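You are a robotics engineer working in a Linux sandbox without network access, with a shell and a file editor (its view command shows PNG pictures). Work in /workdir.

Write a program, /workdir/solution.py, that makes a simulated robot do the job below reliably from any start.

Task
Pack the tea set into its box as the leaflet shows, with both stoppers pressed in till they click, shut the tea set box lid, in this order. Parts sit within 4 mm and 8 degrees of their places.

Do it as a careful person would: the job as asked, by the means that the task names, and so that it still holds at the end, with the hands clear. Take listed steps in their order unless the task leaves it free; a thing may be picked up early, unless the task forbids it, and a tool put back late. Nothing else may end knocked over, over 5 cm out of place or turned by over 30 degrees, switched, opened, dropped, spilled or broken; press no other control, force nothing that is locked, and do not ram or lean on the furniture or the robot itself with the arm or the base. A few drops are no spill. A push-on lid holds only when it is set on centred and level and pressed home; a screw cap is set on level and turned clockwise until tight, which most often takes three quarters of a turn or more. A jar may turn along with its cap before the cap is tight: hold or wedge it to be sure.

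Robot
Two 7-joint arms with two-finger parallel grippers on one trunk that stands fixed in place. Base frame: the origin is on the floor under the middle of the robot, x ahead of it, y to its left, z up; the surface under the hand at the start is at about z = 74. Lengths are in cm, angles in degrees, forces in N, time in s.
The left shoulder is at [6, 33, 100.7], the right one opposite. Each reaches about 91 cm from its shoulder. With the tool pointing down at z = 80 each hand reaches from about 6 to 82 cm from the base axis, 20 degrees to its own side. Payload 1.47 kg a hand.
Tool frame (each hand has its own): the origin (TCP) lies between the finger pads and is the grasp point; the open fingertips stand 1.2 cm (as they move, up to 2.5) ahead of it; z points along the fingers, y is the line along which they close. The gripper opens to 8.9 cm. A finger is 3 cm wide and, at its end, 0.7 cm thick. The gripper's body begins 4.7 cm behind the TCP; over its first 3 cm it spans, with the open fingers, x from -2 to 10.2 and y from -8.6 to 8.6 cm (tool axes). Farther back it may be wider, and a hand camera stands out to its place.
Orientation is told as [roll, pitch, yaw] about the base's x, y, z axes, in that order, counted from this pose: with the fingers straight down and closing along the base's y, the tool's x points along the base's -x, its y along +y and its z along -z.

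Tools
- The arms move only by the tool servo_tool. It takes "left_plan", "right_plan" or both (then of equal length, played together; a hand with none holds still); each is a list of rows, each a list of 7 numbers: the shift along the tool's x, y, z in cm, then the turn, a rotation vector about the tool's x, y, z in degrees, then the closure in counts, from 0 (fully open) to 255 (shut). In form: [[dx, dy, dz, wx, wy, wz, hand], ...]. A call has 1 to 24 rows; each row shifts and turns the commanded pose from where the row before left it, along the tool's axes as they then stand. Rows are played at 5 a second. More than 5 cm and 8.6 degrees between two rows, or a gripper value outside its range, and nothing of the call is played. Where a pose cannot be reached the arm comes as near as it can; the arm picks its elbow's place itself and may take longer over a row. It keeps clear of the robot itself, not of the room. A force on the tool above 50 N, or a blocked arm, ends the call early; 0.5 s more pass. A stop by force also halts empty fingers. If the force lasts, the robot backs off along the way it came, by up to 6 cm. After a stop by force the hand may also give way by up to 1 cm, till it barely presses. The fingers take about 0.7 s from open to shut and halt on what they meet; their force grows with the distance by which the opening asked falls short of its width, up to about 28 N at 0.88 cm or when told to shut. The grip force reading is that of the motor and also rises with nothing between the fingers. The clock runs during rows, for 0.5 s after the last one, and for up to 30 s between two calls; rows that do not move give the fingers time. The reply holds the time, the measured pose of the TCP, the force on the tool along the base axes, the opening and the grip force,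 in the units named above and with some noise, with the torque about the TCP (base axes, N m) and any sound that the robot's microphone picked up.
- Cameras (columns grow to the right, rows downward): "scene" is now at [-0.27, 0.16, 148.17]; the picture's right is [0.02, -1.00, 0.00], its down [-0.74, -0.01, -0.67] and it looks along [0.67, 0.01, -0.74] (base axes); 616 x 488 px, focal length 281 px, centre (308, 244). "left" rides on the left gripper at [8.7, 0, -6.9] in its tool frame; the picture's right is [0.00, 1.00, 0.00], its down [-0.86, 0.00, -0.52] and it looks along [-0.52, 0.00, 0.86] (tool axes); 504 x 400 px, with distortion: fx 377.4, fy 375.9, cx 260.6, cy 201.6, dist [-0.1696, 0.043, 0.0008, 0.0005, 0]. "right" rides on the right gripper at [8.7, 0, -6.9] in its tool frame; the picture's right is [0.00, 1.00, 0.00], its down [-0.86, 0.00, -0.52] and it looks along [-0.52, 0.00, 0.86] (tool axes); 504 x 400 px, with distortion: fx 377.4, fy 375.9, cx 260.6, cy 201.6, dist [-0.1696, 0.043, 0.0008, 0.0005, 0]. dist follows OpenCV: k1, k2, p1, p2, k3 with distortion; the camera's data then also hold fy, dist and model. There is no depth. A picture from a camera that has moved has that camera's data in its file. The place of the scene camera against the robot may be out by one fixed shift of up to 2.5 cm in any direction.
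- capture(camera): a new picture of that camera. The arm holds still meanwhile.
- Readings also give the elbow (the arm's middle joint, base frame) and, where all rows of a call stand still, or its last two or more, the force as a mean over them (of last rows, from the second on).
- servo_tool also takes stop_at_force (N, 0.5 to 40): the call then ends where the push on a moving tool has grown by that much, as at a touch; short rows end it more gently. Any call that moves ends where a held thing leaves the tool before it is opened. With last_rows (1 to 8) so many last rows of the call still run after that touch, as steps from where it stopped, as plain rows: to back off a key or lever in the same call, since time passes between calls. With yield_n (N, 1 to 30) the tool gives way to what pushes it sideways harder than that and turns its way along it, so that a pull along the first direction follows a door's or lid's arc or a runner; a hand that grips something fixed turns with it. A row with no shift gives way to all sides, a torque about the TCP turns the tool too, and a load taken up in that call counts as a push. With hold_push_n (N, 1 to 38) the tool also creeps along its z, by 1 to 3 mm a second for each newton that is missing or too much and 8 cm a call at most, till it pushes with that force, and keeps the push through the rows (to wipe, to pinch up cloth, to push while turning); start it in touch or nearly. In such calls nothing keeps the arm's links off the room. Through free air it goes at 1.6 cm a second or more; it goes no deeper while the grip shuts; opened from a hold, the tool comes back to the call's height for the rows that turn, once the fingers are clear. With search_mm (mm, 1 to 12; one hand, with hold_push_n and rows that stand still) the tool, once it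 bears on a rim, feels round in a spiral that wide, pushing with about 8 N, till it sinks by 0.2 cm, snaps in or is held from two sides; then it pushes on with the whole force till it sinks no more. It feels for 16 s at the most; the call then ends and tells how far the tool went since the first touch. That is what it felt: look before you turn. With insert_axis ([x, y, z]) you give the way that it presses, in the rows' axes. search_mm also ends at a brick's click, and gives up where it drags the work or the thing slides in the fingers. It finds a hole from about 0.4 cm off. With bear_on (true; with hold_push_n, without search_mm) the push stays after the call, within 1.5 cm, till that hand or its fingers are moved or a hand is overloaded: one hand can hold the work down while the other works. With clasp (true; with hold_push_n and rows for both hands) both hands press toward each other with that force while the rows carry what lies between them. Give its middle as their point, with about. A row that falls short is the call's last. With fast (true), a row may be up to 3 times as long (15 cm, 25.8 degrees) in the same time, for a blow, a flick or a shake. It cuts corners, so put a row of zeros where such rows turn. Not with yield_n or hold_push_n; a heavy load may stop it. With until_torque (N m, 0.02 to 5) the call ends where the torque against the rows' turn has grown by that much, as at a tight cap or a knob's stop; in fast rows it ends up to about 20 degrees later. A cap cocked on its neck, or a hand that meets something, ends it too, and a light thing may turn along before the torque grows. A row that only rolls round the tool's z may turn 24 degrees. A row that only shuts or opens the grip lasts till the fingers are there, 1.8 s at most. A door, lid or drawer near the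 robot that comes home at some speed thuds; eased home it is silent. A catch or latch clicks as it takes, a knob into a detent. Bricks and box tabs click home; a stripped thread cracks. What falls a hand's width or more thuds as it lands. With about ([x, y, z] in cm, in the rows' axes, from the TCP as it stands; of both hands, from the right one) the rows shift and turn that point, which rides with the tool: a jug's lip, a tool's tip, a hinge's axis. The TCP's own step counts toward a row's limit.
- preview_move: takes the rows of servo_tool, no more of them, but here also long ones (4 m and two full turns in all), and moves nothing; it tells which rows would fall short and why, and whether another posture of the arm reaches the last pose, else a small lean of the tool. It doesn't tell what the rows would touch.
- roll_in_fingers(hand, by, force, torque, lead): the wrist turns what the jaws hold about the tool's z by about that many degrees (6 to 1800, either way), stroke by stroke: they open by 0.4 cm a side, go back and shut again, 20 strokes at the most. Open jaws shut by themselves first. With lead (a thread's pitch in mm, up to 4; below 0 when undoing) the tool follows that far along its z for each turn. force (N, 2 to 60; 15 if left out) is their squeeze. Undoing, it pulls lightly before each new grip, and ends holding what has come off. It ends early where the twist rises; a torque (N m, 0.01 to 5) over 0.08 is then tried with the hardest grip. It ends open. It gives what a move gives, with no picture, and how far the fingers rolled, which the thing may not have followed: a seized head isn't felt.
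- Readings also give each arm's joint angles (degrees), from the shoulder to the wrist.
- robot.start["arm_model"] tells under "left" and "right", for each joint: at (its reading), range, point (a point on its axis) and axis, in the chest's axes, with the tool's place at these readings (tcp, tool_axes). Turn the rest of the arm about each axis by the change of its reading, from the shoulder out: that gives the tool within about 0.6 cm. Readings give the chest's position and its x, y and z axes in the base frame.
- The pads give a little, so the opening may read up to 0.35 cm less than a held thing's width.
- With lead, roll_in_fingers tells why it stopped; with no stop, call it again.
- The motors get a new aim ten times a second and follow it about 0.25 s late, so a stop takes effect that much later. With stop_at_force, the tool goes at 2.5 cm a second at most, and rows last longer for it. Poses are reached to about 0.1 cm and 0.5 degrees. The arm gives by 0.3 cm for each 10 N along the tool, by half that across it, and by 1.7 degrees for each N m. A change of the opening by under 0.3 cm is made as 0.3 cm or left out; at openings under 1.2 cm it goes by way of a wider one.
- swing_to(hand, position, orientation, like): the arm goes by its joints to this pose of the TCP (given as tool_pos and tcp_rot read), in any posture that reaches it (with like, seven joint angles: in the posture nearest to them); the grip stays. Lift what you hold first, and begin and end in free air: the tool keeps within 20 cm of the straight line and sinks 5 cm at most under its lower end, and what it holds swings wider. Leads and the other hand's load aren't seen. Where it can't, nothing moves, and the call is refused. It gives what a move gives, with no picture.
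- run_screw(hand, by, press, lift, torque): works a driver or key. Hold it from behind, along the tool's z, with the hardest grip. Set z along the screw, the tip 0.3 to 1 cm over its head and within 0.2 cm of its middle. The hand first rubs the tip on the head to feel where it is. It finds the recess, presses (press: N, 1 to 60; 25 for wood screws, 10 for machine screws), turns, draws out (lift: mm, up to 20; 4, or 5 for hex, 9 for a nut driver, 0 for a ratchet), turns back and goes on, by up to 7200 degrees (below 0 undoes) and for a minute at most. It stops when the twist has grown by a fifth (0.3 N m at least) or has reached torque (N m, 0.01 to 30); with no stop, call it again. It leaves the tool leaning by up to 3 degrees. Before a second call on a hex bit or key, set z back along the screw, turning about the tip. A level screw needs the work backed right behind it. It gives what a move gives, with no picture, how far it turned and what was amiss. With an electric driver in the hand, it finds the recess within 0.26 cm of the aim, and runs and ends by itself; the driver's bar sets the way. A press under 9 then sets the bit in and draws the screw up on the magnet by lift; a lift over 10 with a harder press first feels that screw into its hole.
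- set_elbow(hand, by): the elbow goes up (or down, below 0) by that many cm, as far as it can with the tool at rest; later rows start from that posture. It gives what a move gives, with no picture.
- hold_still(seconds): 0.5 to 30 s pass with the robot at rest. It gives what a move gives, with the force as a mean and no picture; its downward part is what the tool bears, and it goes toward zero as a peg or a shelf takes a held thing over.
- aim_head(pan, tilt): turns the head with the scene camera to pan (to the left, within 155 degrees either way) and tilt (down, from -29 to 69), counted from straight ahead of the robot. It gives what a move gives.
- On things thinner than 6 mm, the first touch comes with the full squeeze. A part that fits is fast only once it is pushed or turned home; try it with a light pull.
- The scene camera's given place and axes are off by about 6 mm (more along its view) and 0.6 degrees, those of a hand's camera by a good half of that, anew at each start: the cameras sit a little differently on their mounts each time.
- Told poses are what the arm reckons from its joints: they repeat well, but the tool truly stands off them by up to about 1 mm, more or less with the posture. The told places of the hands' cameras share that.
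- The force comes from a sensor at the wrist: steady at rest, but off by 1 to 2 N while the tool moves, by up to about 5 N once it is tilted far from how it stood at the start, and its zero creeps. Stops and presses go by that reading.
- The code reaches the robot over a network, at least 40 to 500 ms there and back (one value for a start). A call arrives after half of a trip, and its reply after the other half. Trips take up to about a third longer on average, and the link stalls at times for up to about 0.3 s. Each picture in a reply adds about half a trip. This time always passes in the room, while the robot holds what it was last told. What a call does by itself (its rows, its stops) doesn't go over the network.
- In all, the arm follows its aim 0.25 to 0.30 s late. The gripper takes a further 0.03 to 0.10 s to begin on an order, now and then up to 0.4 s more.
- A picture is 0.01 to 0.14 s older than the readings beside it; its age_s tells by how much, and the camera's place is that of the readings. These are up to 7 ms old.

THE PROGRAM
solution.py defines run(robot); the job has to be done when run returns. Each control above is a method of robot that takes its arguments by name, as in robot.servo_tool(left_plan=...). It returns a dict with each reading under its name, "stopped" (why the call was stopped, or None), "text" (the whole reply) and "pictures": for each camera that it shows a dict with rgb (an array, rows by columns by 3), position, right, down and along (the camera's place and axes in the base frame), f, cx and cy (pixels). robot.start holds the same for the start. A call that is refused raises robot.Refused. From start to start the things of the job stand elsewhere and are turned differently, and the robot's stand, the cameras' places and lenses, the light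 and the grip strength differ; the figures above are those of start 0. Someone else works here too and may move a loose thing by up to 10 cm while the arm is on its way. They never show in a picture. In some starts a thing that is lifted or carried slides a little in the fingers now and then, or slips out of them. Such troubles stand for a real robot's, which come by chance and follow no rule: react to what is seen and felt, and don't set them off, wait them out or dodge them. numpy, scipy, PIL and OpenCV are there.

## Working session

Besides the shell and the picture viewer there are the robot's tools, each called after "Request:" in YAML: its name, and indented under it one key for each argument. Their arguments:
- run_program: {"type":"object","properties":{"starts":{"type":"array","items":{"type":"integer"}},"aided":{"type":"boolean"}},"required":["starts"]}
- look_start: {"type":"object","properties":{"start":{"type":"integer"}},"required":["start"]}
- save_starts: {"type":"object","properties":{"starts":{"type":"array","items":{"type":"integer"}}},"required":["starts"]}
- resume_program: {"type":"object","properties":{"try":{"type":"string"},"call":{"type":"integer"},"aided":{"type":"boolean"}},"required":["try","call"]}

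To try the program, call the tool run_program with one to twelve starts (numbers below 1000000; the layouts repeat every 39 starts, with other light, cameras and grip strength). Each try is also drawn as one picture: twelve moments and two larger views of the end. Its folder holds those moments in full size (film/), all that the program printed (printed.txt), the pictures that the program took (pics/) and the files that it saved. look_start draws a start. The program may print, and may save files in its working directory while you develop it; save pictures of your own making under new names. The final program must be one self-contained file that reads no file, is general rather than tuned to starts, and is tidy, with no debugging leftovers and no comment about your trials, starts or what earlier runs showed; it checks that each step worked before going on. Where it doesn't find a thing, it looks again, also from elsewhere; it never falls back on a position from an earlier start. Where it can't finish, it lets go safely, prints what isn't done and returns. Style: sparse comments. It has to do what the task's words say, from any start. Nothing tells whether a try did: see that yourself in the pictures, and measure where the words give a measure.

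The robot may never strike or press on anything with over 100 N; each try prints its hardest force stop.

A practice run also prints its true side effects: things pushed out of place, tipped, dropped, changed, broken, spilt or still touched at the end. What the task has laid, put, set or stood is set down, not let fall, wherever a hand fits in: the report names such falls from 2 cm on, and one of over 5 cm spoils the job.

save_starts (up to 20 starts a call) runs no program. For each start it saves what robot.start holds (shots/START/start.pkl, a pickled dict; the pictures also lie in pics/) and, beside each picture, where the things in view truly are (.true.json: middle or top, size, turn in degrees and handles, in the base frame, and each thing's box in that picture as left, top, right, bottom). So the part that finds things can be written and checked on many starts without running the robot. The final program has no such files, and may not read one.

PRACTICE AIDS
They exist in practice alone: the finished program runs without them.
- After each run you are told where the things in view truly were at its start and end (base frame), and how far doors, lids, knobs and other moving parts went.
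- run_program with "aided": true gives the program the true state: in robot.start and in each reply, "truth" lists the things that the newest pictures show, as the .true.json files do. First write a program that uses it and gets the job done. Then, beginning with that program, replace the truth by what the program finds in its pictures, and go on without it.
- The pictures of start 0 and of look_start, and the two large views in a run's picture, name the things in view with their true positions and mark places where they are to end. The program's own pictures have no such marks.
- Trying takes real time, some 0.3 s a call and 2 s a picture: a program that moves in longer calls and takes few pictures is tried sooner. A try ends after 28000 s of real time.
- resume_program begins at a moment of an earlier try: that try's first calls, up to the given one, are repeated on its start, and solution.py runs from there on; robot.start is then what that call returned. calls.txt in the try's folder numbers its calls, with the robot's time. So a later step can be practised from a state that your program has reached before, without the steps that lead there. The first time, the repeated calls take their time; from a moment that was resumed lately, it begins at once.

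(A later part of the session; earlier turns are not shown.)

```bash
cd /workdir/dev; cat > q9.py <<'EOF'
from replay import *
import sys
ims=[]
for run,i in (('060_start203',29),):
    P=pics(run);p=P[i];pk,_=state_at(run,p['n']);w=pk.world
    v=View(p['pic'],p['balance']);v.mount(p['eye']);k=2
    im=cv2.resize(p['pic']['rgb'][...,::-1],None,fx=k,fy=k,interpolation=cv2.INTER_CUBIC)
    v.solids=w.solids()[1:];E=foam_edges(v,w.box);pts=apply(w.box,E[:,0])
    for q,s in zip(v.project(pts),v.shows(pts)):
        if np.isfinite(q).all() and np.abs(q).max()<2000: cv2.circle(im,tuple((q*k).astype(int).tolist()),2,(0,0,255) if s else (255,0,0),-1)
    ims.append(im)
sheet(ims,1)
EOF
./py q9.py; grep -n "def foam_edges" -A14 ../src/c_vision.py; grep -n "^def fit(" -A48 ../src/c_vision.py
```

```text
405:def foam_edges(view, box):
406-    """The pockets and the foam's border, which a wall hides where the camera looks over it."""
407-    walls = WALL_EDGES.copy()
408-    toward = apply(inverse(box), view.position) - walls[:, 0]
409-    walls[(toward * np.cross(walls[:, 1], UP)).sum(1) < 0, 0, 2] = RIM
410-    return np.r_[BOX_EDGES, walls]
411-
412-
413-def find_pockets(view, box, reach):
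414-    """The box's pose from the pockets in its foam, and the share of their edges that agree."""
415-    box = search(view, BOX_EDGES[::3], box, reach, 0.35, (-2, 0, 2) if reach > 2 else (0,), True)
416-    return fit([view], lambda *_: BOX_EDGES, box, (1, 1, 0.6, 0, 0, 2), (0.8, 0.4, 0.2), True)
417-
418-
419-def follow_box(view, box):
160:def fit(views, edges_at, pose, spread, spans, brighter_outside=False, axes=None):
161-    """Move a pose onto the pictures' edges. Gives the pose and the share of edges that agree.
162-
163-    spread holds three shifts and three turns, in the frame of the given axes or that of the pose.
164-    """
165-    basis = pose if axes is None else axes
166-    offset = inverse(basis) @ pose
167-
168-    def shift(x):
169-        return basis @ frame(x[:3], x[3:]) @ offset
170-
171-    def residuals(x):
172-        return np.concatenate([misfit(view, shift(x), edges) for view, edges in zip(views, found)])
173-
174-    x = np.zeros(6)
175-    for span in spans:
176-        found = [find_edges(view, edges_at(view, shift(x)), shift(x), span, brighter_outside) for view in views]
177-        if sum(len(edges[0]) for edges in found) < 8:
178-            return pose, 0.0
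179-        scale = float(views[-1].scale(shift(x)[:3, 3]))
180-        x = adjust(residuals, x, spread, max(0.5, 0.25 * span * scale))
181-    agreeing = (np.abs(residuals(x)) < max(0.9, 0.07 * scale)).sum()
182-    return shift(x), float(agreeing / max(sum(edges[3] for edges in found), 16))
183-
184-
185-def marks_of(view, kind, pose):
186-    """Edge samples that show how the part is turned, without those that this view hides."""
187-    eye, edges = apply(inverse(pose), view.position), [kind.marks]
188-    if kind is PITCHER:
189-        toward = eye - kind.marks[:, 0]
190-        return kind.marks[(np.cross(kind.marks[:, 1], UP) * toward).sum(1) < 0.12 * norm(toward)]
191-    if not kind.tubes:
192-        return kind.marks
193-    for tube, side in itertools.product(kind.tubes, (1, -1)):
194-        out = np.cross(np.gradient(tube[:, :3], axis=0), eye - tube[:, :3])
195-        edges.append(outline(tube[:, :3] + side * tube[:, 3:] * out / norm(out)[:, None], closed=False))
196-    edges = np.concatenate(edges)
197-    rays = edges[:, None, 0] + np.linspace(0, 8, 17)[:, None] * (eye - edges[:, None, 0]) / norm(eye)
198-    return edges[(norm(rays[..., :2]) > np.interp(rays[..., 2], kind.z, kind.r, 0, 0)).all(1)]
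199-
200-
201-def fit_part(views, kind, pose, spread, spans, marks=False, axes=None):
202-    def edges_at(view, T):
203-        return np.r_[silhouette(view, kind, T), kind.inner, marks_of(view, kind, T) if marks else NO_EDGES]
204-    return fit(views, edges_at, pose, spread, spans, axes=axes)
205-
206-
207-def crispness(view, pixels, normals, reach, full=0.1):
208-    """From 0 to 1, how much more the picture changes across each edge sample than along it."""
```

View /workdir/dev/v.png

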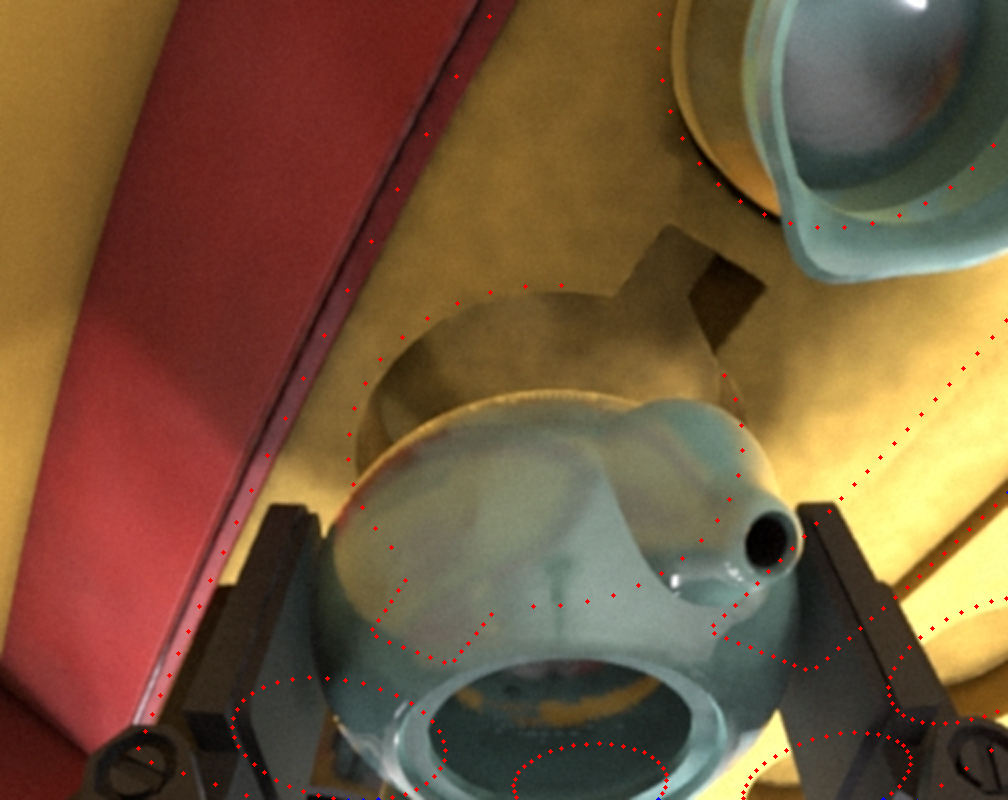

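```bash
cd /workdir; cat > dev/c49.py <<'EOF'
from ed import *
sub(B, '''        return np.r_[np.c_[links[0], radii + 1.5], np.c_[apply(posture[1], hand[:, :3]), hand[:, 3] + 1.5]]
''', '''        return np.r_[np.c_[links[0], radii + 1.5], np.c_[apply(posture[1], hand[:, :3]), hand[:, 3] + 1.5],
                     [(*self.chain.shoulder, 13)]]
''')
sub(B, '''    def play(self, rows, **options):''', '''    def raise_elbow(self):
        upright = self.chain.forward(self.posture_at(self.state)[0][None])[2][0, 3]
        if (sag := upright[2] - self.read('elbow')[2]) > 4:
            self.take_in(self.robot.set_elbow(hand=self.side, by=float(sag)))

    def play(self, rows, **options):''')
sub(C, '''    return there if there[1] > max(here[1] + 0.15, 0.6) else here
''', '''    moved = norm(twist(inverse(box) @ there[0]) * [1, 1, 1, 0, 0, 0.3]) > 0.5
    return there if there[1] > max(here[1] + 0.15, 0.6 * moved) else here
''')
sub(G, '''                    self.world.in_doubt = not self.planner.holds
                raise Mishap(f'the {arm.side} hand did not arrive: {stopped}')
''', '''                    self.world.in_doubt = not self.planner.holds
                    self.planner.setbacks.append((arm, shifted(goal, -UP * HOVER)))
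                raise Mishap(f'the {arm.side} hand did not arrive: {stopped or "it fell short"}')
''')
sub(G, '''        for _ in range(3):
            if arm.holds_load():
                part, way = self.origins[arm]
                with suppress(Mishap):
''', '''        arm.raise_elbow()
        for again in range(4):
            if arm.holds_load():
                part, way = self.origins[arm]
                with suppress(Mishap):
                    if self.world.in_doubt and again < 2:
                        self.check_box()
''')
EOF
cd dev; python3 c49.py; sh build.sh; cat stubs.py; sed -n 99,116p ../src/f_plan.py; tail -1 mock.out | cut -c1-200
```

```text
Part.turn_seen=True
Packer.check_box=Packer.inspect=lambda *a:None
Packer.sight_load=lambda p,arm,j:(p.look(arm),Part(arm.load.kind,arm.pose@arm.load.pose))
Packer.refit_box=lambda *a:True
Packer.sits_well=lambda p,v,part:True
import os
if os.environ.get('DUMP'):
    _route=Planner.route
    def route(pl,arm,goal):
        try: return _route(pl,arm,goal)
        except Mishap:
            pickle.dump((pl,arm,goal),open('/tmp/fail%d.pkl'%arm.robot.n,'wb'));raise KeyError('route')
    Planner.route=route
Packer.feel_down=lambda p,arm,goal,m:arm.line(goal)
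Packer.press_home=lambda p,arm,goal:arm.line(goal) or True
_towing=Planner.towing
def towing(pl,part,arms):
    r=_towing(pl,part,arms);pl.world.last_tow=r;return r
Planner.towing=towing
_forget=World.forget
def forget(w,part,r):
    if sys._getframe(1).f_code.co_name=='tow':
        arm,st=w.last_tow;R=arm.robot;q=next(q for q in R.parts if q[0] is SCOOP);R.held.clear()
        tip=apply(tool_frame(st[[1,-1]]),[(-1.5,0,tip_ahead(0)-1)])[:,0];l=apply(inverse(part.pose),tip);e=np.sign(l[0,0]);far=np.sign(l[0,1])
        if abs(l[0,1])<1.5: q[1]=part.pose@frame((0,-2.3*np.sign(l[0,1]-l[1,1]),0));R.log.append('stroke '+arm.side[0])
        else: a=-far*e*5*(len(st)-2);q[1]=part.pose@frame((-5*e,0,0),a)@frame((5*e,0,0));R.log.append('hook %s %d'%(arm.side[0],a))
    return _forget(w,part,r)
World.forget=forget
S.follow_lid=lambda v,b,a,s:a
@contextmanager
def moved(part, pose):
    was, part.pose = part.pose, pose
    try:
        yield
    finally:
        part.pose = was


class Planner:
    def __init__(self, world, arms):
        self.world, self.arms = world, arms
        self.parked = {arm: arm.balls(arm.posture_at(arm.home)) for arm in arms}
        self.holds = {}         # the arms that hold the lid, with the room they take up
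        self.setbacks = []      # (arm, state) at which something went wrong
        self.random = np.random.default_rng(0)

    def robot_balls(self, arm):
38 calls 383 pics 53 cpu 55 lid 0 LEFT ['pot'] S:pot lidx2 | Lr20 | S:scoopx3 | Ll45 | Lr0 | !383 The tea set is packed and the lid is shut.
```

```bash
cd /workdir; python3 - <<'EOF'
import sys; sys.path.insert(0,'dev')
from ed import *
sub(G,"if self.world.in_doubt and again < 2:","if self.world.in_doubt and again < 2 and not self.planner.holds:")
EOF
cd dev; echo "Arm.raise_elbow=lambda a:None" >> stubs.py; sh build.sh; DUMP=1 ./py mock.py 21 8 | cut -c1-250; ls -la /tmp/fail*.pkl | tail -3; grep -n "def lid_move" -A62 ../src/f_plan.py | cut -d- -f2- | head -120
```

```text
21 calls 297 pics 42 cpu 40 lid 0 LEFT ['pot'] !257 Setback: 'route' | Ll0 | !297 The tea set is packed and the lid is shut.
8 calls 380 pics 51 cpu 43 lid 0 LEFT ['pot'] S:black stopper | S:pot lidx2 | Lr20 | S:cup | Lr0 | !380 The tea set is packed and the lid is shut.
-rw-r--r-- 1 agent agent 9433982 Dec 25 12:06 /tmp/fail21.pkl
-rw-r--r-- 1 agent agent 9322381 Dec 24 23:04 /tmp/fail7.pkl
-rw-r--r-- 1 agent agent 9319902 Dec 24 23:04 /tmp/fail8.pkl
332:    def lid_move(self, arm, handle, start, end, holds):
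        """The best way to lead the lid down by this handle, or None; at the start other arms may hold it."""
        tilts, angles = np.arange(-20, 91, 4), np.linspace(start, end, min(10, 1 + (start - end) // 4))
        options = grid((90,) if handle.follows else (90, -90), handle.places, tilts)
        change = np.abs(tilts[:, None] - tilts - 4 * handle.follows)
        history, costs = [], options[:, 1].reshape(-1, len(tilts))**4 + 15 / handle.point[1]
        for angle in angles:
            states = arm.chain.unwound(lid_pinch(self.world.box, angle, handle, options))
            with self.supposing(angle, holds if angle == start else {}):
                gap = self.room(arm, states, handle.gape)
                if angle in (start, end):
                    gap[self.room(arm, backed_off(states, HOVER), handle.gape) < 0.1] = -1
            reach = np.maximum(norm(backed_off(states, 24.7)[:, :3] - arm.chain.shoulder) - 58, 0)
            here = 0.015 * reach + 1.5 * np.maximum(0.5 - gap, 0) + self.misgivings(arm, states)
            here = np.where(gap > 0.12, here, np.inf).reshape(costs.shape)
            total = costs[:, None, :] + np.where(change < 13, (0.02 if handle.follows else 0.003) * change**2, np.inf)
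            history.append(total.argmin(2))
            costs = total.min(2) + here
            if not np.isfinite(costs).any():
                return None
        row, column = np.unravel_index(costs.argmin(), costs.shape)
        columns = [column]
        for choice in history[:0:-1]:
            columns.insert(0, choice[row, columns[0]])
        return LidMove(costs.min(), arm, handle, options[row * len(tilts), :2], angles, tilts[columns])

    def taken_up(self, move):
        """The room that the arm takes up at the end of its move."""
        return {move.arm: move.arm.balls(move.arm.posture_at(move.state(self.world.box, move.angles[-1])))}

362:    def lid_moves(self, arms, end):
        """Moves after which one of these arms has the lid at this angle by its tab.

        Where the tab of the open lid is too far off, the other arm first brings it nearer by the lid's side.
        """
        plans = [[move] for arm in arms if (move := self.lid_move(arm, TAB, LID_OPEN, end, {}))]
        for (helper, arm), side, angle in itertools.product(itertools.permutations(self.arms), LID_SIDES, (92, 84, 68, 60)):
            if arm in arms and all(len(plan) > 1 for plan in plans):
                first = self.lid_move(helper, side, LID_OPEN, angle, {})
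                if second := first and self.lid_move(arm, TAB, angle, end, self.taken_up(first)):
                    plans.append([first, second])
        return min(plans, key=lambda plan: sum(move.cost for move in plan), default=[])

    def lowerings(self):
        """Ways to get the lid out of the way: its moves, the angle, and the arm that holds it there."""
        for arm, angle in itertools.product(self.arms, (20, 45)):
            if moves := self.lid_moves([arm], angle):
                yield moves, angle, self.taken_up(moves[-1])
```

```bash
cd /workdir/dev; cat > q10.py <<'EOF'
from load import *
import pickle,sys,__main__
class Robot: 
    class Refused(Exception): pass
__main__.Robot=Robot
import sol_all as S
for n in 'prepare note towing forget route'.split(): setattr(__main__,n,None)
pl,arm,goal=pickle.load(open('/tmp/fail%s.pkl'%sys.argv[1],'rb'))
print(arm.side,arm.state.round(1),goal.round(1),arm.load,arm.opening,pl.world.angle,pl.holds.keys(),pl.world.box[:3,3])
ends=np.array([arm.state,arm.chain.unwound(goal)]);print(np.degrees(arm.posture[0]).round(),[ (np.degrees(q).round(),ok) for q,ok in zip(*arm.chain.solve(ends))])
print('hand',pl.hand_room(arm,tool_frame(ends),arm.opening,arm.load),'link',pl.link_room(arm,arm.chain.solve(ends)[0]))
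for e in ends:
  for d in (1.5,3,5,9,15):
    for nm,m in (('up',shifted(e,UP*d)),('back',backed_off(e,d))): print(nm,d,pl.room(arm,m[None],arm.opening,arm.load).round(1),end='; ')
  print()
print(arm.chain.legs(arm.posture,arm.posture_at(ends[1])) is not None)
EOF
./py q10.py 21
```

```text
left [ 28.  48. 112.  10.  10.] [ 73.5  21.   82.5  45.  -12. ] None 6.25 108 dict_keys([]) [46.8  7.6 74. ]
[-39. -48.   0. 132.   5.  86. -29.] [(array([-39., -48.,   0., 132.,   5.,  86., -29.]), np.True_), (array([ 7., 66.,  0., 36.,  9., 85., 50.]), np.True_)]
hand [18.96  0.57] link [34.76  4.22]
up 1.5 [34.8]; back 1.5 [34.8]; up 3 [34.9]; back 3 [34.8]; up 5 [35.]; back 5 [34.8]; up 9 [35.1]; back 9 [34.9]; up 15 [35.3]; back 15 [35.1]; 
up 1.5 [-1.]; back 1.5 [-1.]; up 3 [-0.3]; back 3 [-1.]; up 5 [-0.6]; back 5 [-1.]; up 9 [-1.]; back 9 [-1.]; up 15 [-1.]; back 15 [-1.]; 
True
```

```bash
cd /workdir; cat > dev/c50.py <<'EOF'
from ed import *
cut(G, "    def go(self, arm, goal, opening=None):", "    def park(self, arm):", '''    def go(self, arm, goal, opening=None):
        opening = arm.opening if opening is None else opening
        arm.grip(min(opening, arm.opening))
        try:
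            self.swing_along(arm, goal)
        except Mishap:
            if not arm.lost_load():
                self.planner.setbacks.append((arm, shifted(goal, -UP * HOVER)))
            raise
        arm.grip(opening)

    def swing_along(self, arm, goal):
        route = self.planner.route(arm, goal)
        for _ in range(40):
            joints, pose = route.pop(0)
            stopped = arm.swing((joints, pose))
            if arm.heard('thud') and self.world.angle and not (self.planner.holds or self.world.in_doubt):
                self.world.in_doubt = True
                raise Mishap('something has fallen, perhaps the lid')
            if stopped or norm(arm.pose[:3, 3] - pose[:3, 3]) > 1.5:
                if not arm.lost_load():
                    arm.back_off()
                    self.world.in_doubt = not self.planner.holds
                break
            if not route:
                return
            if np.abs(arm.posture[0] - joints).max() > 0.3:
                route = self.planner.route(arm, goal)
        raise Mishap(f'the {arm.side} hand did not arrive: {stopped or "it fell short"}')

''')
cut(G, "    def carry(self, way):", "    def pack(self", '''    def carry(self, way):
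        self.go(way.arm, shifted(way.put, UP * HOVER))

''')
sub(G, "        if arm.load and not arm.holds_load():", "        if arm.lost_load():")
sub(B, '''    def look(self):''', '''    def lost_load(self):
        return self.load is not None and not self.holds_load()

    def look(self):''')
EOF
cd dev; python3 c50.py; sh build.sh; ./py mock.py 21 7 | cut -c1-250; cat trace.py | head -90
```

```text
21 calls 300 pics 42 cpu 34 lid 0 LEFT ['pot'] !257 Setback: no free way for the hand | Ll0 | !300 The tea set is packed and the lid is shut.
7 calls 356 pics 50 cpu 37 lid 0 LEFT ['pot'] S:white stopperx2 | Lr45 | S:cupx2 | Ll0 | !356 The tea set is packed and the lid is shut.


# ---- development tracing
import pickle, traceback, sys, time
_LOG, _PICS, _TXT = [], [], []
np.set_printoptions(precision=2, suppress=True, linewidth=200)
def _say(*a): _TXT.append(' '.join(str(x) for x in a))
def _elbow(h, out):
    a = copy.copy(next(a for a in _P.arms if a.side == h)); a.reading = out
    return np.round(out[h + '_elbow'] - a.chain.forward(a.chain.solve(a.state[None])[0])[2][0, 3]).astype(int)
class _Robot:
    def __init__(s, r): s.r, s.start, s.Refused, s.n, s.clock, s.truth = r, r.start, r.Refused, 0, 0, []
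    def __getattr__(s, name):
        def call(**k):
            try: out = getattr(s.r, name)(**k)
            except s.Refused as e: _say('   REFUSED', name, str(e)[:80]); raise
            s.n += 1; s.clock = out.get('clock', s.clock)
            who = [f.name for f in traceback.extract_stack()[:-1] if f.name not in ('w', '<module>', 'run', 'work', 'play', 'follow', '_run0') and 'solution' in f.filename][-4:]
            if len(_PICS) >= _LIMIT['pics']: raise _Abort
            if name == 'capture':
                p = dict(out['pictures'][k['camera']]); p['rgb'] = cv2.imencode('.png', p['rgb'])[1]
                arm = next((a for a in _P.arms if a.side == k['camera']), None); s.truth = out.get('truth', [])
                _PICS.append(dict(n=s.n, who=who, pic=p, side=k['camera'], truth=s.truth, tool=arm and arm.pose, opening=arm and float(arm.read('opening')), eye=arm and arm.eye.copy(), balance=arm and arm.balance.copy(),
                                  box=_P.world.box.copy(), angle=_P.world.angle, load=arm and arm.load and (arm.load.kind.name, arm.load.pose.copy()), parts=[(q.kind.name, q.pose.copy(), q.seat and SEATS.index(q.seat)) for q in _P.world.parts]))
                _say(s.n, 'PIC', len(_PICS) - 1, k['camera'], '>'.join(who))
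            else:
                h = k.get('hand') or ('left' if 'left_plan' in k else 'right')
                heard = [l for l in out['text'].splitlines() if l.startswith('heard')]
                _say(s.n, '%.0f' % s.clock, h[0], '>'.join(who), len(k.get(h + '_plan', [])), np.array(out[h + '_tool_pos']), np.array(out[h + '_tcp_rot']), 'F', np.array(out[h + '_wrist_force']), 'o', out[h + '_opening'], out[h + '_grip_force'], 'J', np.round(out[h + '_joint angles']).astype(int), 'M', np.array(out[h + '_moment']), *heard, (out['stopped'] or '')[:90])
            return out
        return call
def _wrap(name):
    f = globals()[name]
    def w(view, *a, **k):
        r = f(view, *a, **k)
        caller = sys._getframe(1).f_code.co_name
        if caller not in ('fit_part', 'judge', 'find_pockets', 'turn_of', 'any_way_up'):
            T0 = a[1] if name != 'find_pockets' else a[0]; B = k.get('axes', a[5] if len(a) > 5 else None); B = T0 if B is None else B
            _say('   ', caller, getattr(a[0], 'name', 'box'), 'agree %.2f' % r[1], 'd', twist(inverse(B) @ r[0] @ inverse(T0) @ B)[:3], 'rot', B[:3, :3].T @ Rotation.from_matrix(r[0][:3, :3] @ T0[:3, :3].T).as_rotvec(degrees=True))
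        return r
    globals()[name] = w
for _n in ('fit', 'fit_part', 'find_pockets'): _wrap(_n)
_judge = judge
def judge(view, guesses):
    o = _judge(view, guesses)
    if sys._getframe(1).f_code.co_name == 'inspect': _say('    judge', [(v.kind.name, round(float(v.score), 2), round(float(v.shown), 2), (v.pose - guesses[0][1])[:2, 3].round(2).tolist()) for v in o])
    return o
_print = print
class _Abort(BaseException): pass
_LIMIT = dict(pics=150, prints=10)
_NP = [0]
def print(*a):
    if sys.exc_info()[0] not in (None, Mishap): _say(traceback.format_exc()); _print('BUG', traceback.format_exc()[-250:])
    _say('!!', *a); _print('[%d]' % _P.robot.n, *a); _NP[0] += 1
    if _NP[0] == _LIMIT['prints']: _LIMIT['pics'] = 0; raise _Abort
def _true(part):
    tr = _P.robot.truth; box = [t for t in tr if t['name'] == 'tea set box']; key = part.kind.name.split()[-1]
    ts = [t for t in tr if t['name'].endswith(key)]
    if not ts: return None
    t = min(ts, key=lambda t: norm(np.array(t['centre']) - apply(part.pose, (0, 0, part.kind.height / 2))))
    ref = _P.world.seat_pose(part.seat) if part.seat else part.pose
    be = np.r_[np.array(box[0]['centre'][:2]) - _P.world.box[:2, 3], 0] if box else np.zeros(3)
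    d = (np.array(t['centre']) - be * bool(part.seat) - apply(ref, (-0.75 * (part.kind is POT), 0, part.kind.height / 2))) @ ref[:3, :3]
    return None if norm(d) > 3 else ('true', d.round(2).tolist(), 'yaw', round(wrap(t['yaw'] - yaw_of(ref), part.kind.period or 1e-9)), 'tilt', t.get('tilt'), 'box', be[:2].round(2).tolist())
def _meth(cls, name, show):
    f = getattr(cls, name)
    def w(self, *a, **k):
        r = f(self, *a, **k); _say('  ##', name, show(self, a, r)); return r
    setattr(cls, name, w)
_meth(Packer, 'calibrate', lambda s, a, r: (a[0].eye, a[0].balance, s.world.box[:3, 3], round(yaw_of(s.world.box), 2)))
_meth(World, 'note', lambda s, a, r: 'missing ' + ','.join(k.name for k in s.missing().elements()) + ' | extra ' + ','.join(k.name for k in (Counter(p.kind for p in s.parts) - Counter(q.kind for q in SEATS)).elements()))
_meth(Packer, 'reach_for', lambda s, a, r: (a[0].kind.name, a[0].at, round(yaw_of(a[0].pose)), r.arm.side, r.take, r.put, r.short, _true(a[0])))
_meth(Packer, 'feel_down', lambda s, a, r: (r, round(a[0].state[2] - a[1][2], 2)))
_meth(Packer, 'check_box', lambda s, a, r: (s.world.angle, s.world.box[:2, 3], yaw_of(s.world.box)))
_meth(Packer, 'seek', lambda s, a, r: (a[1].kind.name, a[1].at, [(t['name'], t['centre'], t.get('tilt')) for t in s.robot.truth if t.get('tilt', 0) > 3 or norm(np.array(t['centre'][:2]) - a[1].at[:2]) < 6]))
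_meth(World, 'fit_fallen', lambda s, a, r: 'any_way_up %s %s match %.2f lean %.0f dir %.0f %s from %s views %d' % (a[1].name, s.on_table(a[2]), r[1], lean_of(r[0]), bearing(r[0][:3, 2]), apply(r[0], UP * a[1].height / 2), a[2], len(a[0])))
_meth(Packer, 'sits_well', lambda s, a, r: (a[1].kind.name, bool(r), twist(inverse(s.world.seat_pose(a[1].seat)) @ a[1].pose), _true(a[1])))
_Packer = Packer
def Packer(robot):
    global _P
    _P = _Packer(robot); return _P
_run0 = run
def run(robot):
    t0 = time.process_time()
    try: _run0(_Robot(robot))
    except _Abort: _print('aborted')
    except Exception: _print(traceback.format_exc()[-350:]); _say(traceback.format_exc())
    finally:
        open('trace.txt', 'w').write('\n'.join(_TXT)); pickle.dump(_PICS, open('pics.pkl', 'wb'))
        np.savez_compressed('map.npz', seen=_P.world.seen, bare=_P.world.bare, clutter=_P.world.clutter)
```

Request:
run_program:
  starts: [202,203,210,214,215,226]
  aided: true

```text
start 202: the program ran to its end; ended at 821 s after 527 calls; force stops 0; side effects: none; picture: runs/065_start202/film.png
truly, at the start (base frame, cm): tea set box middle [59.7, 6.1, 75.8], turned 91.0 degrees; celadon pot middle [69.4, 42.2, 76.4], turned -11.0 degrees; celadon pot lid middle [75.6, 30.9, 75.4], turned 167.0 degrees; celadon pitcher middle [35.6, -24.4, 76.6], turned 148.0 degrees; celadon strainer middle [59.1, -37.9, 75.2], turned -33.0 degrees; small caddy middle [49.3, 34.6, 76.5], turned 104.0 degrees; small caddy middle [43.4, -15.3, 76.5], turned -174.0 degrees; celadon cup middle [40.4, 6.0, 75.5], turned -168.0 degrees; celadon cup middle [58.5, 33.1, 75.5], turned -167.0 degrees; celadon cup middle [41.2, 25.4, 75.5], turned 102.0 degrees; celadon cup middle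 [52.4, -27.2, 75.5], turned 15.0 degrees; celadon cup middle [39.9, -35.3, 75.5], turned -172.0 degrees; celadon cup middle [33.9, -6.1, 75.5], turned -100.0 degrees; clay tea pet middle [45.5, 43.6, 75.4], turned -136.0 degrees; clay lid rest middle [33.0, -37.9, 75.3], turned 139.0 degrees; bamboo scoop middle [66.3, -18.4, 74.7], turned 171.0 degrees
truly, at the end (base frame, cm): tea set box middle [59.8, 6.1, 75.8], turned 91.0 degrees; celadon pot middle [54.0, 2.3, 77.2], turned 91.0 degrees; celadon pot lid middle [53.9, 3.1, 80.0], turned 92.0 degrees; celadon pitcher middle [53.7, 12.1, 77.4], turned 93.0 degrees; celadon strainer middle [53.7, 12.0, 80.2], turned -32.0 degrees; small caddy middle [54.1, -7.7, 77.3], turned 106.0 degrees; small caddy middle [53.4, 19.6, 77.3], turned -169.0 degrees; clay tea pet middle [61.0, -5.8, 77.6], turned -89.0 degrees; clay lid rest middle [60.5, 18.1, 77.5], turned 141.0 degrees; bamboo scoop middle [61.1, 6.6, 77.5], turned -89.0 degrees; caddy stopper middle [54.1, -7.7, 80.1], turned 42.0 degrees; caddy stopper middle [53.4, 19.6, 80.1], turned 138.0 degrees; tea set box lid middle [59.8, 6.1, 81.1], turned to -0.0 degrees (shut 0.0, open 108.0); cup box middle [40.5, -49.5, 76.2], turned -87.0 degrees; tea brick middle [50.0, -49.5, 75.3], turned -87.0 degrees; brown carton left bottom flap middle [40.8, -68.0, 74.8], turned to 0.0 degrees (shut 90.0, open 0.0)
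truly, parts that move: tea set box lid turns from 0 (shut) to 108 (open) degrees: -0 at the start, -0 to -0 on the way, -0 at the end; brown carton left bottom flap turns from 90 (shut) to 0 (open) degrees: 0 at the start, 0 to 0 on the way, 0 at the end
[122] Setback: the fingers missed the cup
[251] Setback: lowering the black stopper was stopped: stopped in row 4 (left hand): the held thing left the tool; the commanded pose is now the measured one
[527] The tea set is packed and the lid is shut.
calls 527 pics 93 cpu 59

start 203: the program ran to its end; ended at 883 s after 558 calls; force stops 0; side effects: none; picture: runs/065_start203/film.png
truly, at the start (base frame, cm): tea set box middle [61.1, -1.0, 75.8], turned 6.0 degrees; celadon pot middle [56.9, 33.2, 76.4], turned -99.0 degrees; celadon pitcher middle [63.9, -21.7, 76.6], turned 15.0 degrees; celadon strainer middle [34.8, -33.0, 75.2], turned 40.0 degrees; small caddy middle [47.4, 31.5, 76.5], turned -106.0 degrees; small caddy middle [32.4, -21.9, 76.5], turned 118.0 degrees; celadon cup middle [41.0, 19.7, 75.5], turned 104.0 degrees; celadon cup middle [37.5, 33.1, 75.5], turned 85.0 degrees; celadon cup middle [30.0, 16.5, 75.5], turned 128.0 degrees; celadon cup middle [43.9, -23.3, 75.5], turned 97.0 degrees; celadon cup middle [44.8, -34.2, 75.5], turned 16.0 degrees; celadon cup middle [35.6, -13.0, 75.5], turned 104.0 degrees; clay tea pet middle [30.6, 31.1, 75.4], turned -88.0 degrees; clay lid rest middle [55.3, -32.8, 75.3], turned -55.0 degrees; bamboo scoop middle [62.9, -43.2, 74.7], turned -73.0 degrees; caddy stopper middle [50.4, 22.7, 75.1], turned -5.0 degrees
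truly, at the end (base frame, cm): tea set box middle [61.2, -0.9, 75.8], turned 6.0 degrees; small caddy middle [46.9, 3.5, 77.3], turned -115.0 degrees; celadon cup middle [76.6, -6.3, 77.4], turned 128.0 degrees; celadon cup middle [47.4, -9.6, 77.4], turned 91.0 degrees; clay tea pet middle [49.4, -3.2, 77.6], turned -83.0 degrees; tea set box lid middle [61.2, -1.0, 81.1], turned to -0.0 degrees (shut 0.0, open 108.0); cup box middle [35.5, -59.5, 76.2], turned -87.0 degrees; tea brick middle [45.0, -59.5, 75.3], turned -87.0 degrees
truly, parts that move: tea set box lid turns from 0 (shut) to 108 (open) degrees: -0 at the start, -0 to -0 on the way, -0 at the end
[152] Setback: the box is not where it was
[167] Setback: lifting the pot was stopped: stopped in row 5 (left hand): the held thing left the tool; the commanded pose is now the measured one
[366] Setback: the scoop does not sit well
[558] The tea set is packed and the lid is shut.
calls 558 pics 93 cpu 57

start 210: the program ran to its end; ended at 849 s after 542 calls; force stops 0; side effects: gs box lid is still touched; picture: runs/065_start210/film.png
truly, at the start (base frame, cm): tea set box middle [71.9, 11.3, 75.8], turned 1.0 degrees; celadon pot middle [60.8, 35.7, 76.4], turned 95.0 degrees; celadon pot lid middle [46.4, 14.6, 75.4], turned -75.0 degrees; celadon pitcher middle [41.0, -35.6, 76.6], turned -74.0 degrees; celadon strainer middle [62.1, -34.7, 75.2], turned 93.0 degrees; small caddy middle [44.4, 37.3, 76.5], turned 51.0 degrees; small caddy middle [59.8, -45.4, 76.5], turned -51.0 degrees; celadon cup middle [36.7, 8.9, 75.5], turned 135.0 degrees; celadon cup middle [35.7, 40.6, 75.5], turned -112.0 degrees; celadon cup middle [34.6, 32.7, 75.5], turned -9.0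 degrees; celadon cup middle [49.6, -6.3, 75.5], turned -54.0 degrees; celadon cup middle [45.4, -24.7, 75.5], turned 138.0 degrees; celadon cup middle [36.9, -25.1, 75.5], turned 81.0 degrees; clay lid rest middle [34.3, -17.2, 75.3], turned -112.0 degrees; bamboo scoop middle [68.7, -11.2, 74.7], turned 43.0 degrees; caddy stopper middle [42.9, 21.4, 75.1], turned -24.0 degrees
truly, at the end (base frame, cm): tea set box middle [73.4, 10.9, 75.8], turned 20.0 degrees; celadon pot middle [67.8, 15.3, 77.2], turned 18.0 degrees; celadon pitcher middle [77.3, 18.5, 77.4], turned 18.0 degrees; small caddy middle [58.4, 11.9, 77.3], turned 70.0 degrees; small caddy middle [84.3, 21.1, 77.3], turned 30.0 degrees; celadon cup middle [36.7, 8.9, 75.5], turned 135.0 degrees; celadon cup middle [35.7, 40.6, 75.5], turned -112.0 degrees; celadon cup middle [34.6, 32.7, 75.5], turned -9.0 degrees; celadon cup middle [49.6, -6.3, 75.5], turned -54.0 degrees; celadon cup middle [45.4, -24.7, 75.5], turned 138.0 degrees; celadon cup middle [36.9, -25.1, 75.5], turned 81.0 degrees; clay tea pet middle [44.0, 29.9, 75.4], turned 3.0 degrees; clay lid rest middle [85.0, 14.0, 77.5], turned -90.0 degrees; bamboo scoop middle [74.3, 9.7, 77.5], turned 19.0 degrees; tea set box lid middle [70.8, 18.3, 89.0], turned to 56.5 degrees (shut 0.0, open 108.0)
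truly, parts that move: tea set box lid turns from 0 (shut) to 108 (open) degrees: 56.5 at the start, 56.5 to 56.5 on the way, 56.5 at the end
[504] Setback: no free way for the hand
[516] Setback: the left hand did not arrive: stopped in row 8 (left hand): the force on the tool changed by as much as was asked; the commanded pose now lies on the row's line, as far along as the tool got
[520] Setback: the left hand did not arrive: it fell short
[522] Setback: the left hand did not arrive: stopped in row 13 (left hand): the arm was blocked (forearm on the other arm); the commanded pose is now the measured one
[524] Setback: the left hand did not arrive: stopped in row 3 (left hand): the arm was blocked (forearm on the other arm); the commanded pose is now the measured one
[526] Setback: the left hand did not arrive: stopped in row 3 (left hand): the force on the tool changed by as much as was asked; the commanded pose now lies on the row's line, as far along as the tool got
[528] Setback: the left hand did not arrive: stopped in row 4 (left hand): the arm was blocked; the commanded pose is now the measured one
[531] Setback: the left hand did not arrive: it fell short
[534] Setback: the left hand did not arrive: it fell short
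[536] Setback: the left hand did not arrive: it fell short
aborted
calls 537 pics 84 cpu 79

start 214: the program ran to its end; ended at 844 s after 535 calls; force stops 0; side effects: none; picture: runs/065_start214/film.png
truly, at the start (base frame, cm): tea set box middle [58.6, 5.0, 75.8], turned 175.0 degrees; celadon pot middle [68.5, 27.1, 76.4], turned 50.0 degrees; celadon pot lid middle [35.1, 17.6, 75.4], turned -37.0 degrees; celadon strainer middle [70.0, -27.4, 75.2], turned 69.0 degrees; small caddy middle [50.5, 37.5, 76.5], turned -88.0 degrees; small caddy middle [45.6, -37.8, 76.5], turned -17.0 degrees; celadon cup middle [42.8, 25.4, 75.5], turned 105.0 degrees; celadon cup middle [36.4, 34.7, 75.5], turned -114.0 degrees; celadon cup middle [57.1, 27.4, 75.5], turned 142.0 degrees; celadon cup middle [43.2, -20.7, 75.5], turned 32.0 degrees; celadon cup middle [35.4, -17.1, 75.5], turned -90.0 degrees; clay tea pet middle [46.6, 44.6, 75.4], turned 7.0 degrees; clay lid rest middle [42.8, -11.8, 75.3], turned 135.0 degrees; bamboo scoop middle [58.1, -37.7, 74.7], turned 144.0 degrees; caddy stopper middle [39.9, 45.1, 75.1], turned -156.0 degrees; caddy stopper middle [35.5, -32.8, 75.1], turned 64.0 degrees
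truly, at the end (base frame, cm): tea set box middle [58.7, 4.9, 75.8], turned 175.0 degrees; celadon pot middle [61.7, -1.3, 77.2], turned 180.0 degrees; celadon pot lid middle [61.1, -1.3, 80.0], turned 175.0 degrees; celadon pitcher middle [52.2, -0.5, 77.4], turned 176.0 degrees; celadon strainer middle [52.2, -0.6, 80.2], turned 68.0 degrees; small caddy middle [71.9, -2.1, 77.3], turned -108.0 degrees; small caddy middle [44.6, 0.1, 77.3], turned -19.0 degrees; bamboo scoop middle [58.3, 6.2, 77.5], turned 175.0 degrees; caddy stopper middle [71.9, -2.1, 80.1], turned -161.0 degrees; caddy stopper middle [44.6, 0.1, 80.1], turned 59.0 degrees; tea set box lid middle [58.7, 5.0, 81.1], turned to -0.0 degrees (shut 0.0, open 108.0); cup box middle [40.5, -54.5, 76.2], turned -87.0 degrees; tea brick middle [50.0, -54.5, 75.3], turned -87.0 degrees
truly, parts that move: tea set box lid turns from 0 (shut) to 108 (open) degrees: -0 at the start, -0 to -0 on the way, -0 at the end
[288] Setback: the strainer is not where it was seen
[475] Setback: the right hand did not arrive: stopped (right hand): the held thing left the tool; the commanded pose is now the measured one
[535] The tea set is packed and the lid is shut.
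calls 535 pics 94 cpu 61

start 215: the program ran to its end; ended at 778 s after 453 calls; force stops 0; side effects: none; picture: runs/065_start215/film.png
truly, at the start (base frame, cm): tea set box middle [56.2, 6.4, 75.8], turned -175.0 degrees; celadon pot middle [82.6, 29.7, 76.4], turned -79.0 degrees; celadon pot lid middle [73.2, 27.4, 75.4], turned -147.0 degrees; celadon pitcher middle [56.4, -18.8, 76.6], turned 148.0 degrees; celadon strainer middle [66.5, -25.9, 75.2], turned -8.0 degrees; small caddy middle [50.5, 45.6, 76.5], turned 63.0 degrees; small caddy middle [40.8, -36.8, 76.5], turned -83.0 degrees; celadon cup middle [49.1, 28.3, 75.5], turned -72.0 degrees; celadon cup middle [60.4, 27.1, 75.5], turned 67.0 degrees; celadon cup middle [38.8, 29.4, 75.5], turned -44.0 degrees; celadon cup middle [57.2, -34.1, 75.5], turned -89.0 degrees; celadon cup middle [45.0, -29.0, 75.5], turned -162.0 degrees; celadon cup middle [43.0, -19.7, 75.5], turned -65.0 degrees; clay tea pet middle [42.5, 38.6, 75.4], turned 94.0 degrees; clay lid rest middle [67.3, -40.4, 75.3], turned -107.0 degrees; bamboo scoop middle [75.1, -22.4, 74.7], turned -96.0 degrees
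truly, at the end (base frame, cm): tea set box middle [56.1, 6.3, 75.8], turned -175.0 degrees; celadon pot middle [60.4, 0.8, 77.2], turned -174.0 degrees; celadon pot lid middle [59.6, 0.7, 80.0], turned -175.0 degrees; celadon pitcher middle [50.6, -0.1, 77.4], turned -174.0 degrees; celadon strainer middle [50.6, -0.1, 80.2], turned -3.0 degrees; small caddy middle [70.3, 1.6, 77.3], turned 53.0 degrees; small caddy middle [43.2, -0.9, 77.3], turned -83.0 degrees; bamboo scoop middle [55.6, 7.5, 77.5], turned -175.0 degrees; caddy stopper middle [70.3, 1.6, 80.1], turned -116.0 degrees; caddy stopper middle [43.2, -0.9, 80.1], turned -94.0 degrees; tea set box lid middle [56.1, 6.4, 81.1], turned to -0.0 degrees (shut 0.0, open 108.0); cup box middle [45.5, -54.5, 76.2], turned -87.0 degrees
truly, parts that move: tea set box lid turns from 0 (shut) to 108 (open) degrees: -0 at the start, -0 to -0 on the way, -0 at the end
[80] Setback: the white caddy is not where it was seen
[453] The tea set is packed and the lid is shut.
calls 453 pics 80 cpu 37

start 226: the program ran to its end; ended at 768 s after 519 calls; force stops 0; side effects: none; picture: runs/065_start226/film.png
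truly, at the start (base frame, cm): tea set box middle [60.9, 14.5, 75.8], turned -6.0 degrees; celadon pot middle [66.2, 48.4, 76.4], turned 133.0 degrees; celadon pitcher middle [33.8, -5.6, 76.6], turned 0.0 degrees; celadon strainer middle [54.8, -15.0, 75.2], turned -15.0 degrees; small caddy middle [40.5, 37.5, 76.5], turned 166.0 degrees; small caddy middle [51.8, -26.4, 76.5], turned -74.0 degrees; celadon cup middle [33.8, 12.1, 75.5], turned 24.0 degrees; celadon cup middle [34.5, 22.6, 75.5], turned 100.0 degrees; celadon cup middle [30.7, 38.6, 75.5], turned 154.0 degrees; celadon cup middle [41.8, -33.6, 75.5], turned 101.0 degrees; celadon cup middle [37.9, -18.8, 75.5], turned -5.0 degrees; celadon cup middle [44.8, -9.5, 75.5], turned -20.0 degrees; clay tea pet middle [51.7, 48.7, 75.4], turned 80.0 degrees; clay lid rest middle [34.0, -30.0, 75.3], turned -113.0 degrees; bamboo scoop middle [66.9, -10.8, 74.7], turned -102.0 degrees; caddy stopper middle [64.9, -26.8, 75.1], turned -134.0 degrees
truly, at the end (base frame, cm): tea set box middle [60.8, 14.5, 75.8], turned -6.0 degrees; tea set box lid middle [60.8, 14.5, 81.1], turned to -0.0 degrees (shut 0.0, open 108.0); cup box middle [40.5, -44.5, 76.2], turned -87.0 degrees; brown carton left bottom flap middle [40.8, -63.0, 74.8], turned to 0.0 degrees (shut 90.0, open 0.0); tea brick middle [50.0, -44.5, 75.3], turned -87.0 degrees; brown carton front bottom flap middle [40.4, -66.0, 74.2], turned to 0.0 degrees (shut 90.0, open 0.0)
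truly, parts that move: tea set box lid turns from 0 (shut) to 108 (open) degrees: 108 at the start, -0 to 108 on the way, -0 at the end; brown carton left bottom flap turns from 90 (shut) to 0 (open) degrees: 0 at the start, 0 to 0 on the way, 0 at the end; brown carton front bottom flap turns from 90 (shut) to 0 (open) degrees: 0 at the start, 0 to 0 on the way, 0 at the end
[116] Setback: the black caddy is not where it was seen
[519] The tea set is packed and the lid is shut.
calls 519 pics 95 cpu 71
```

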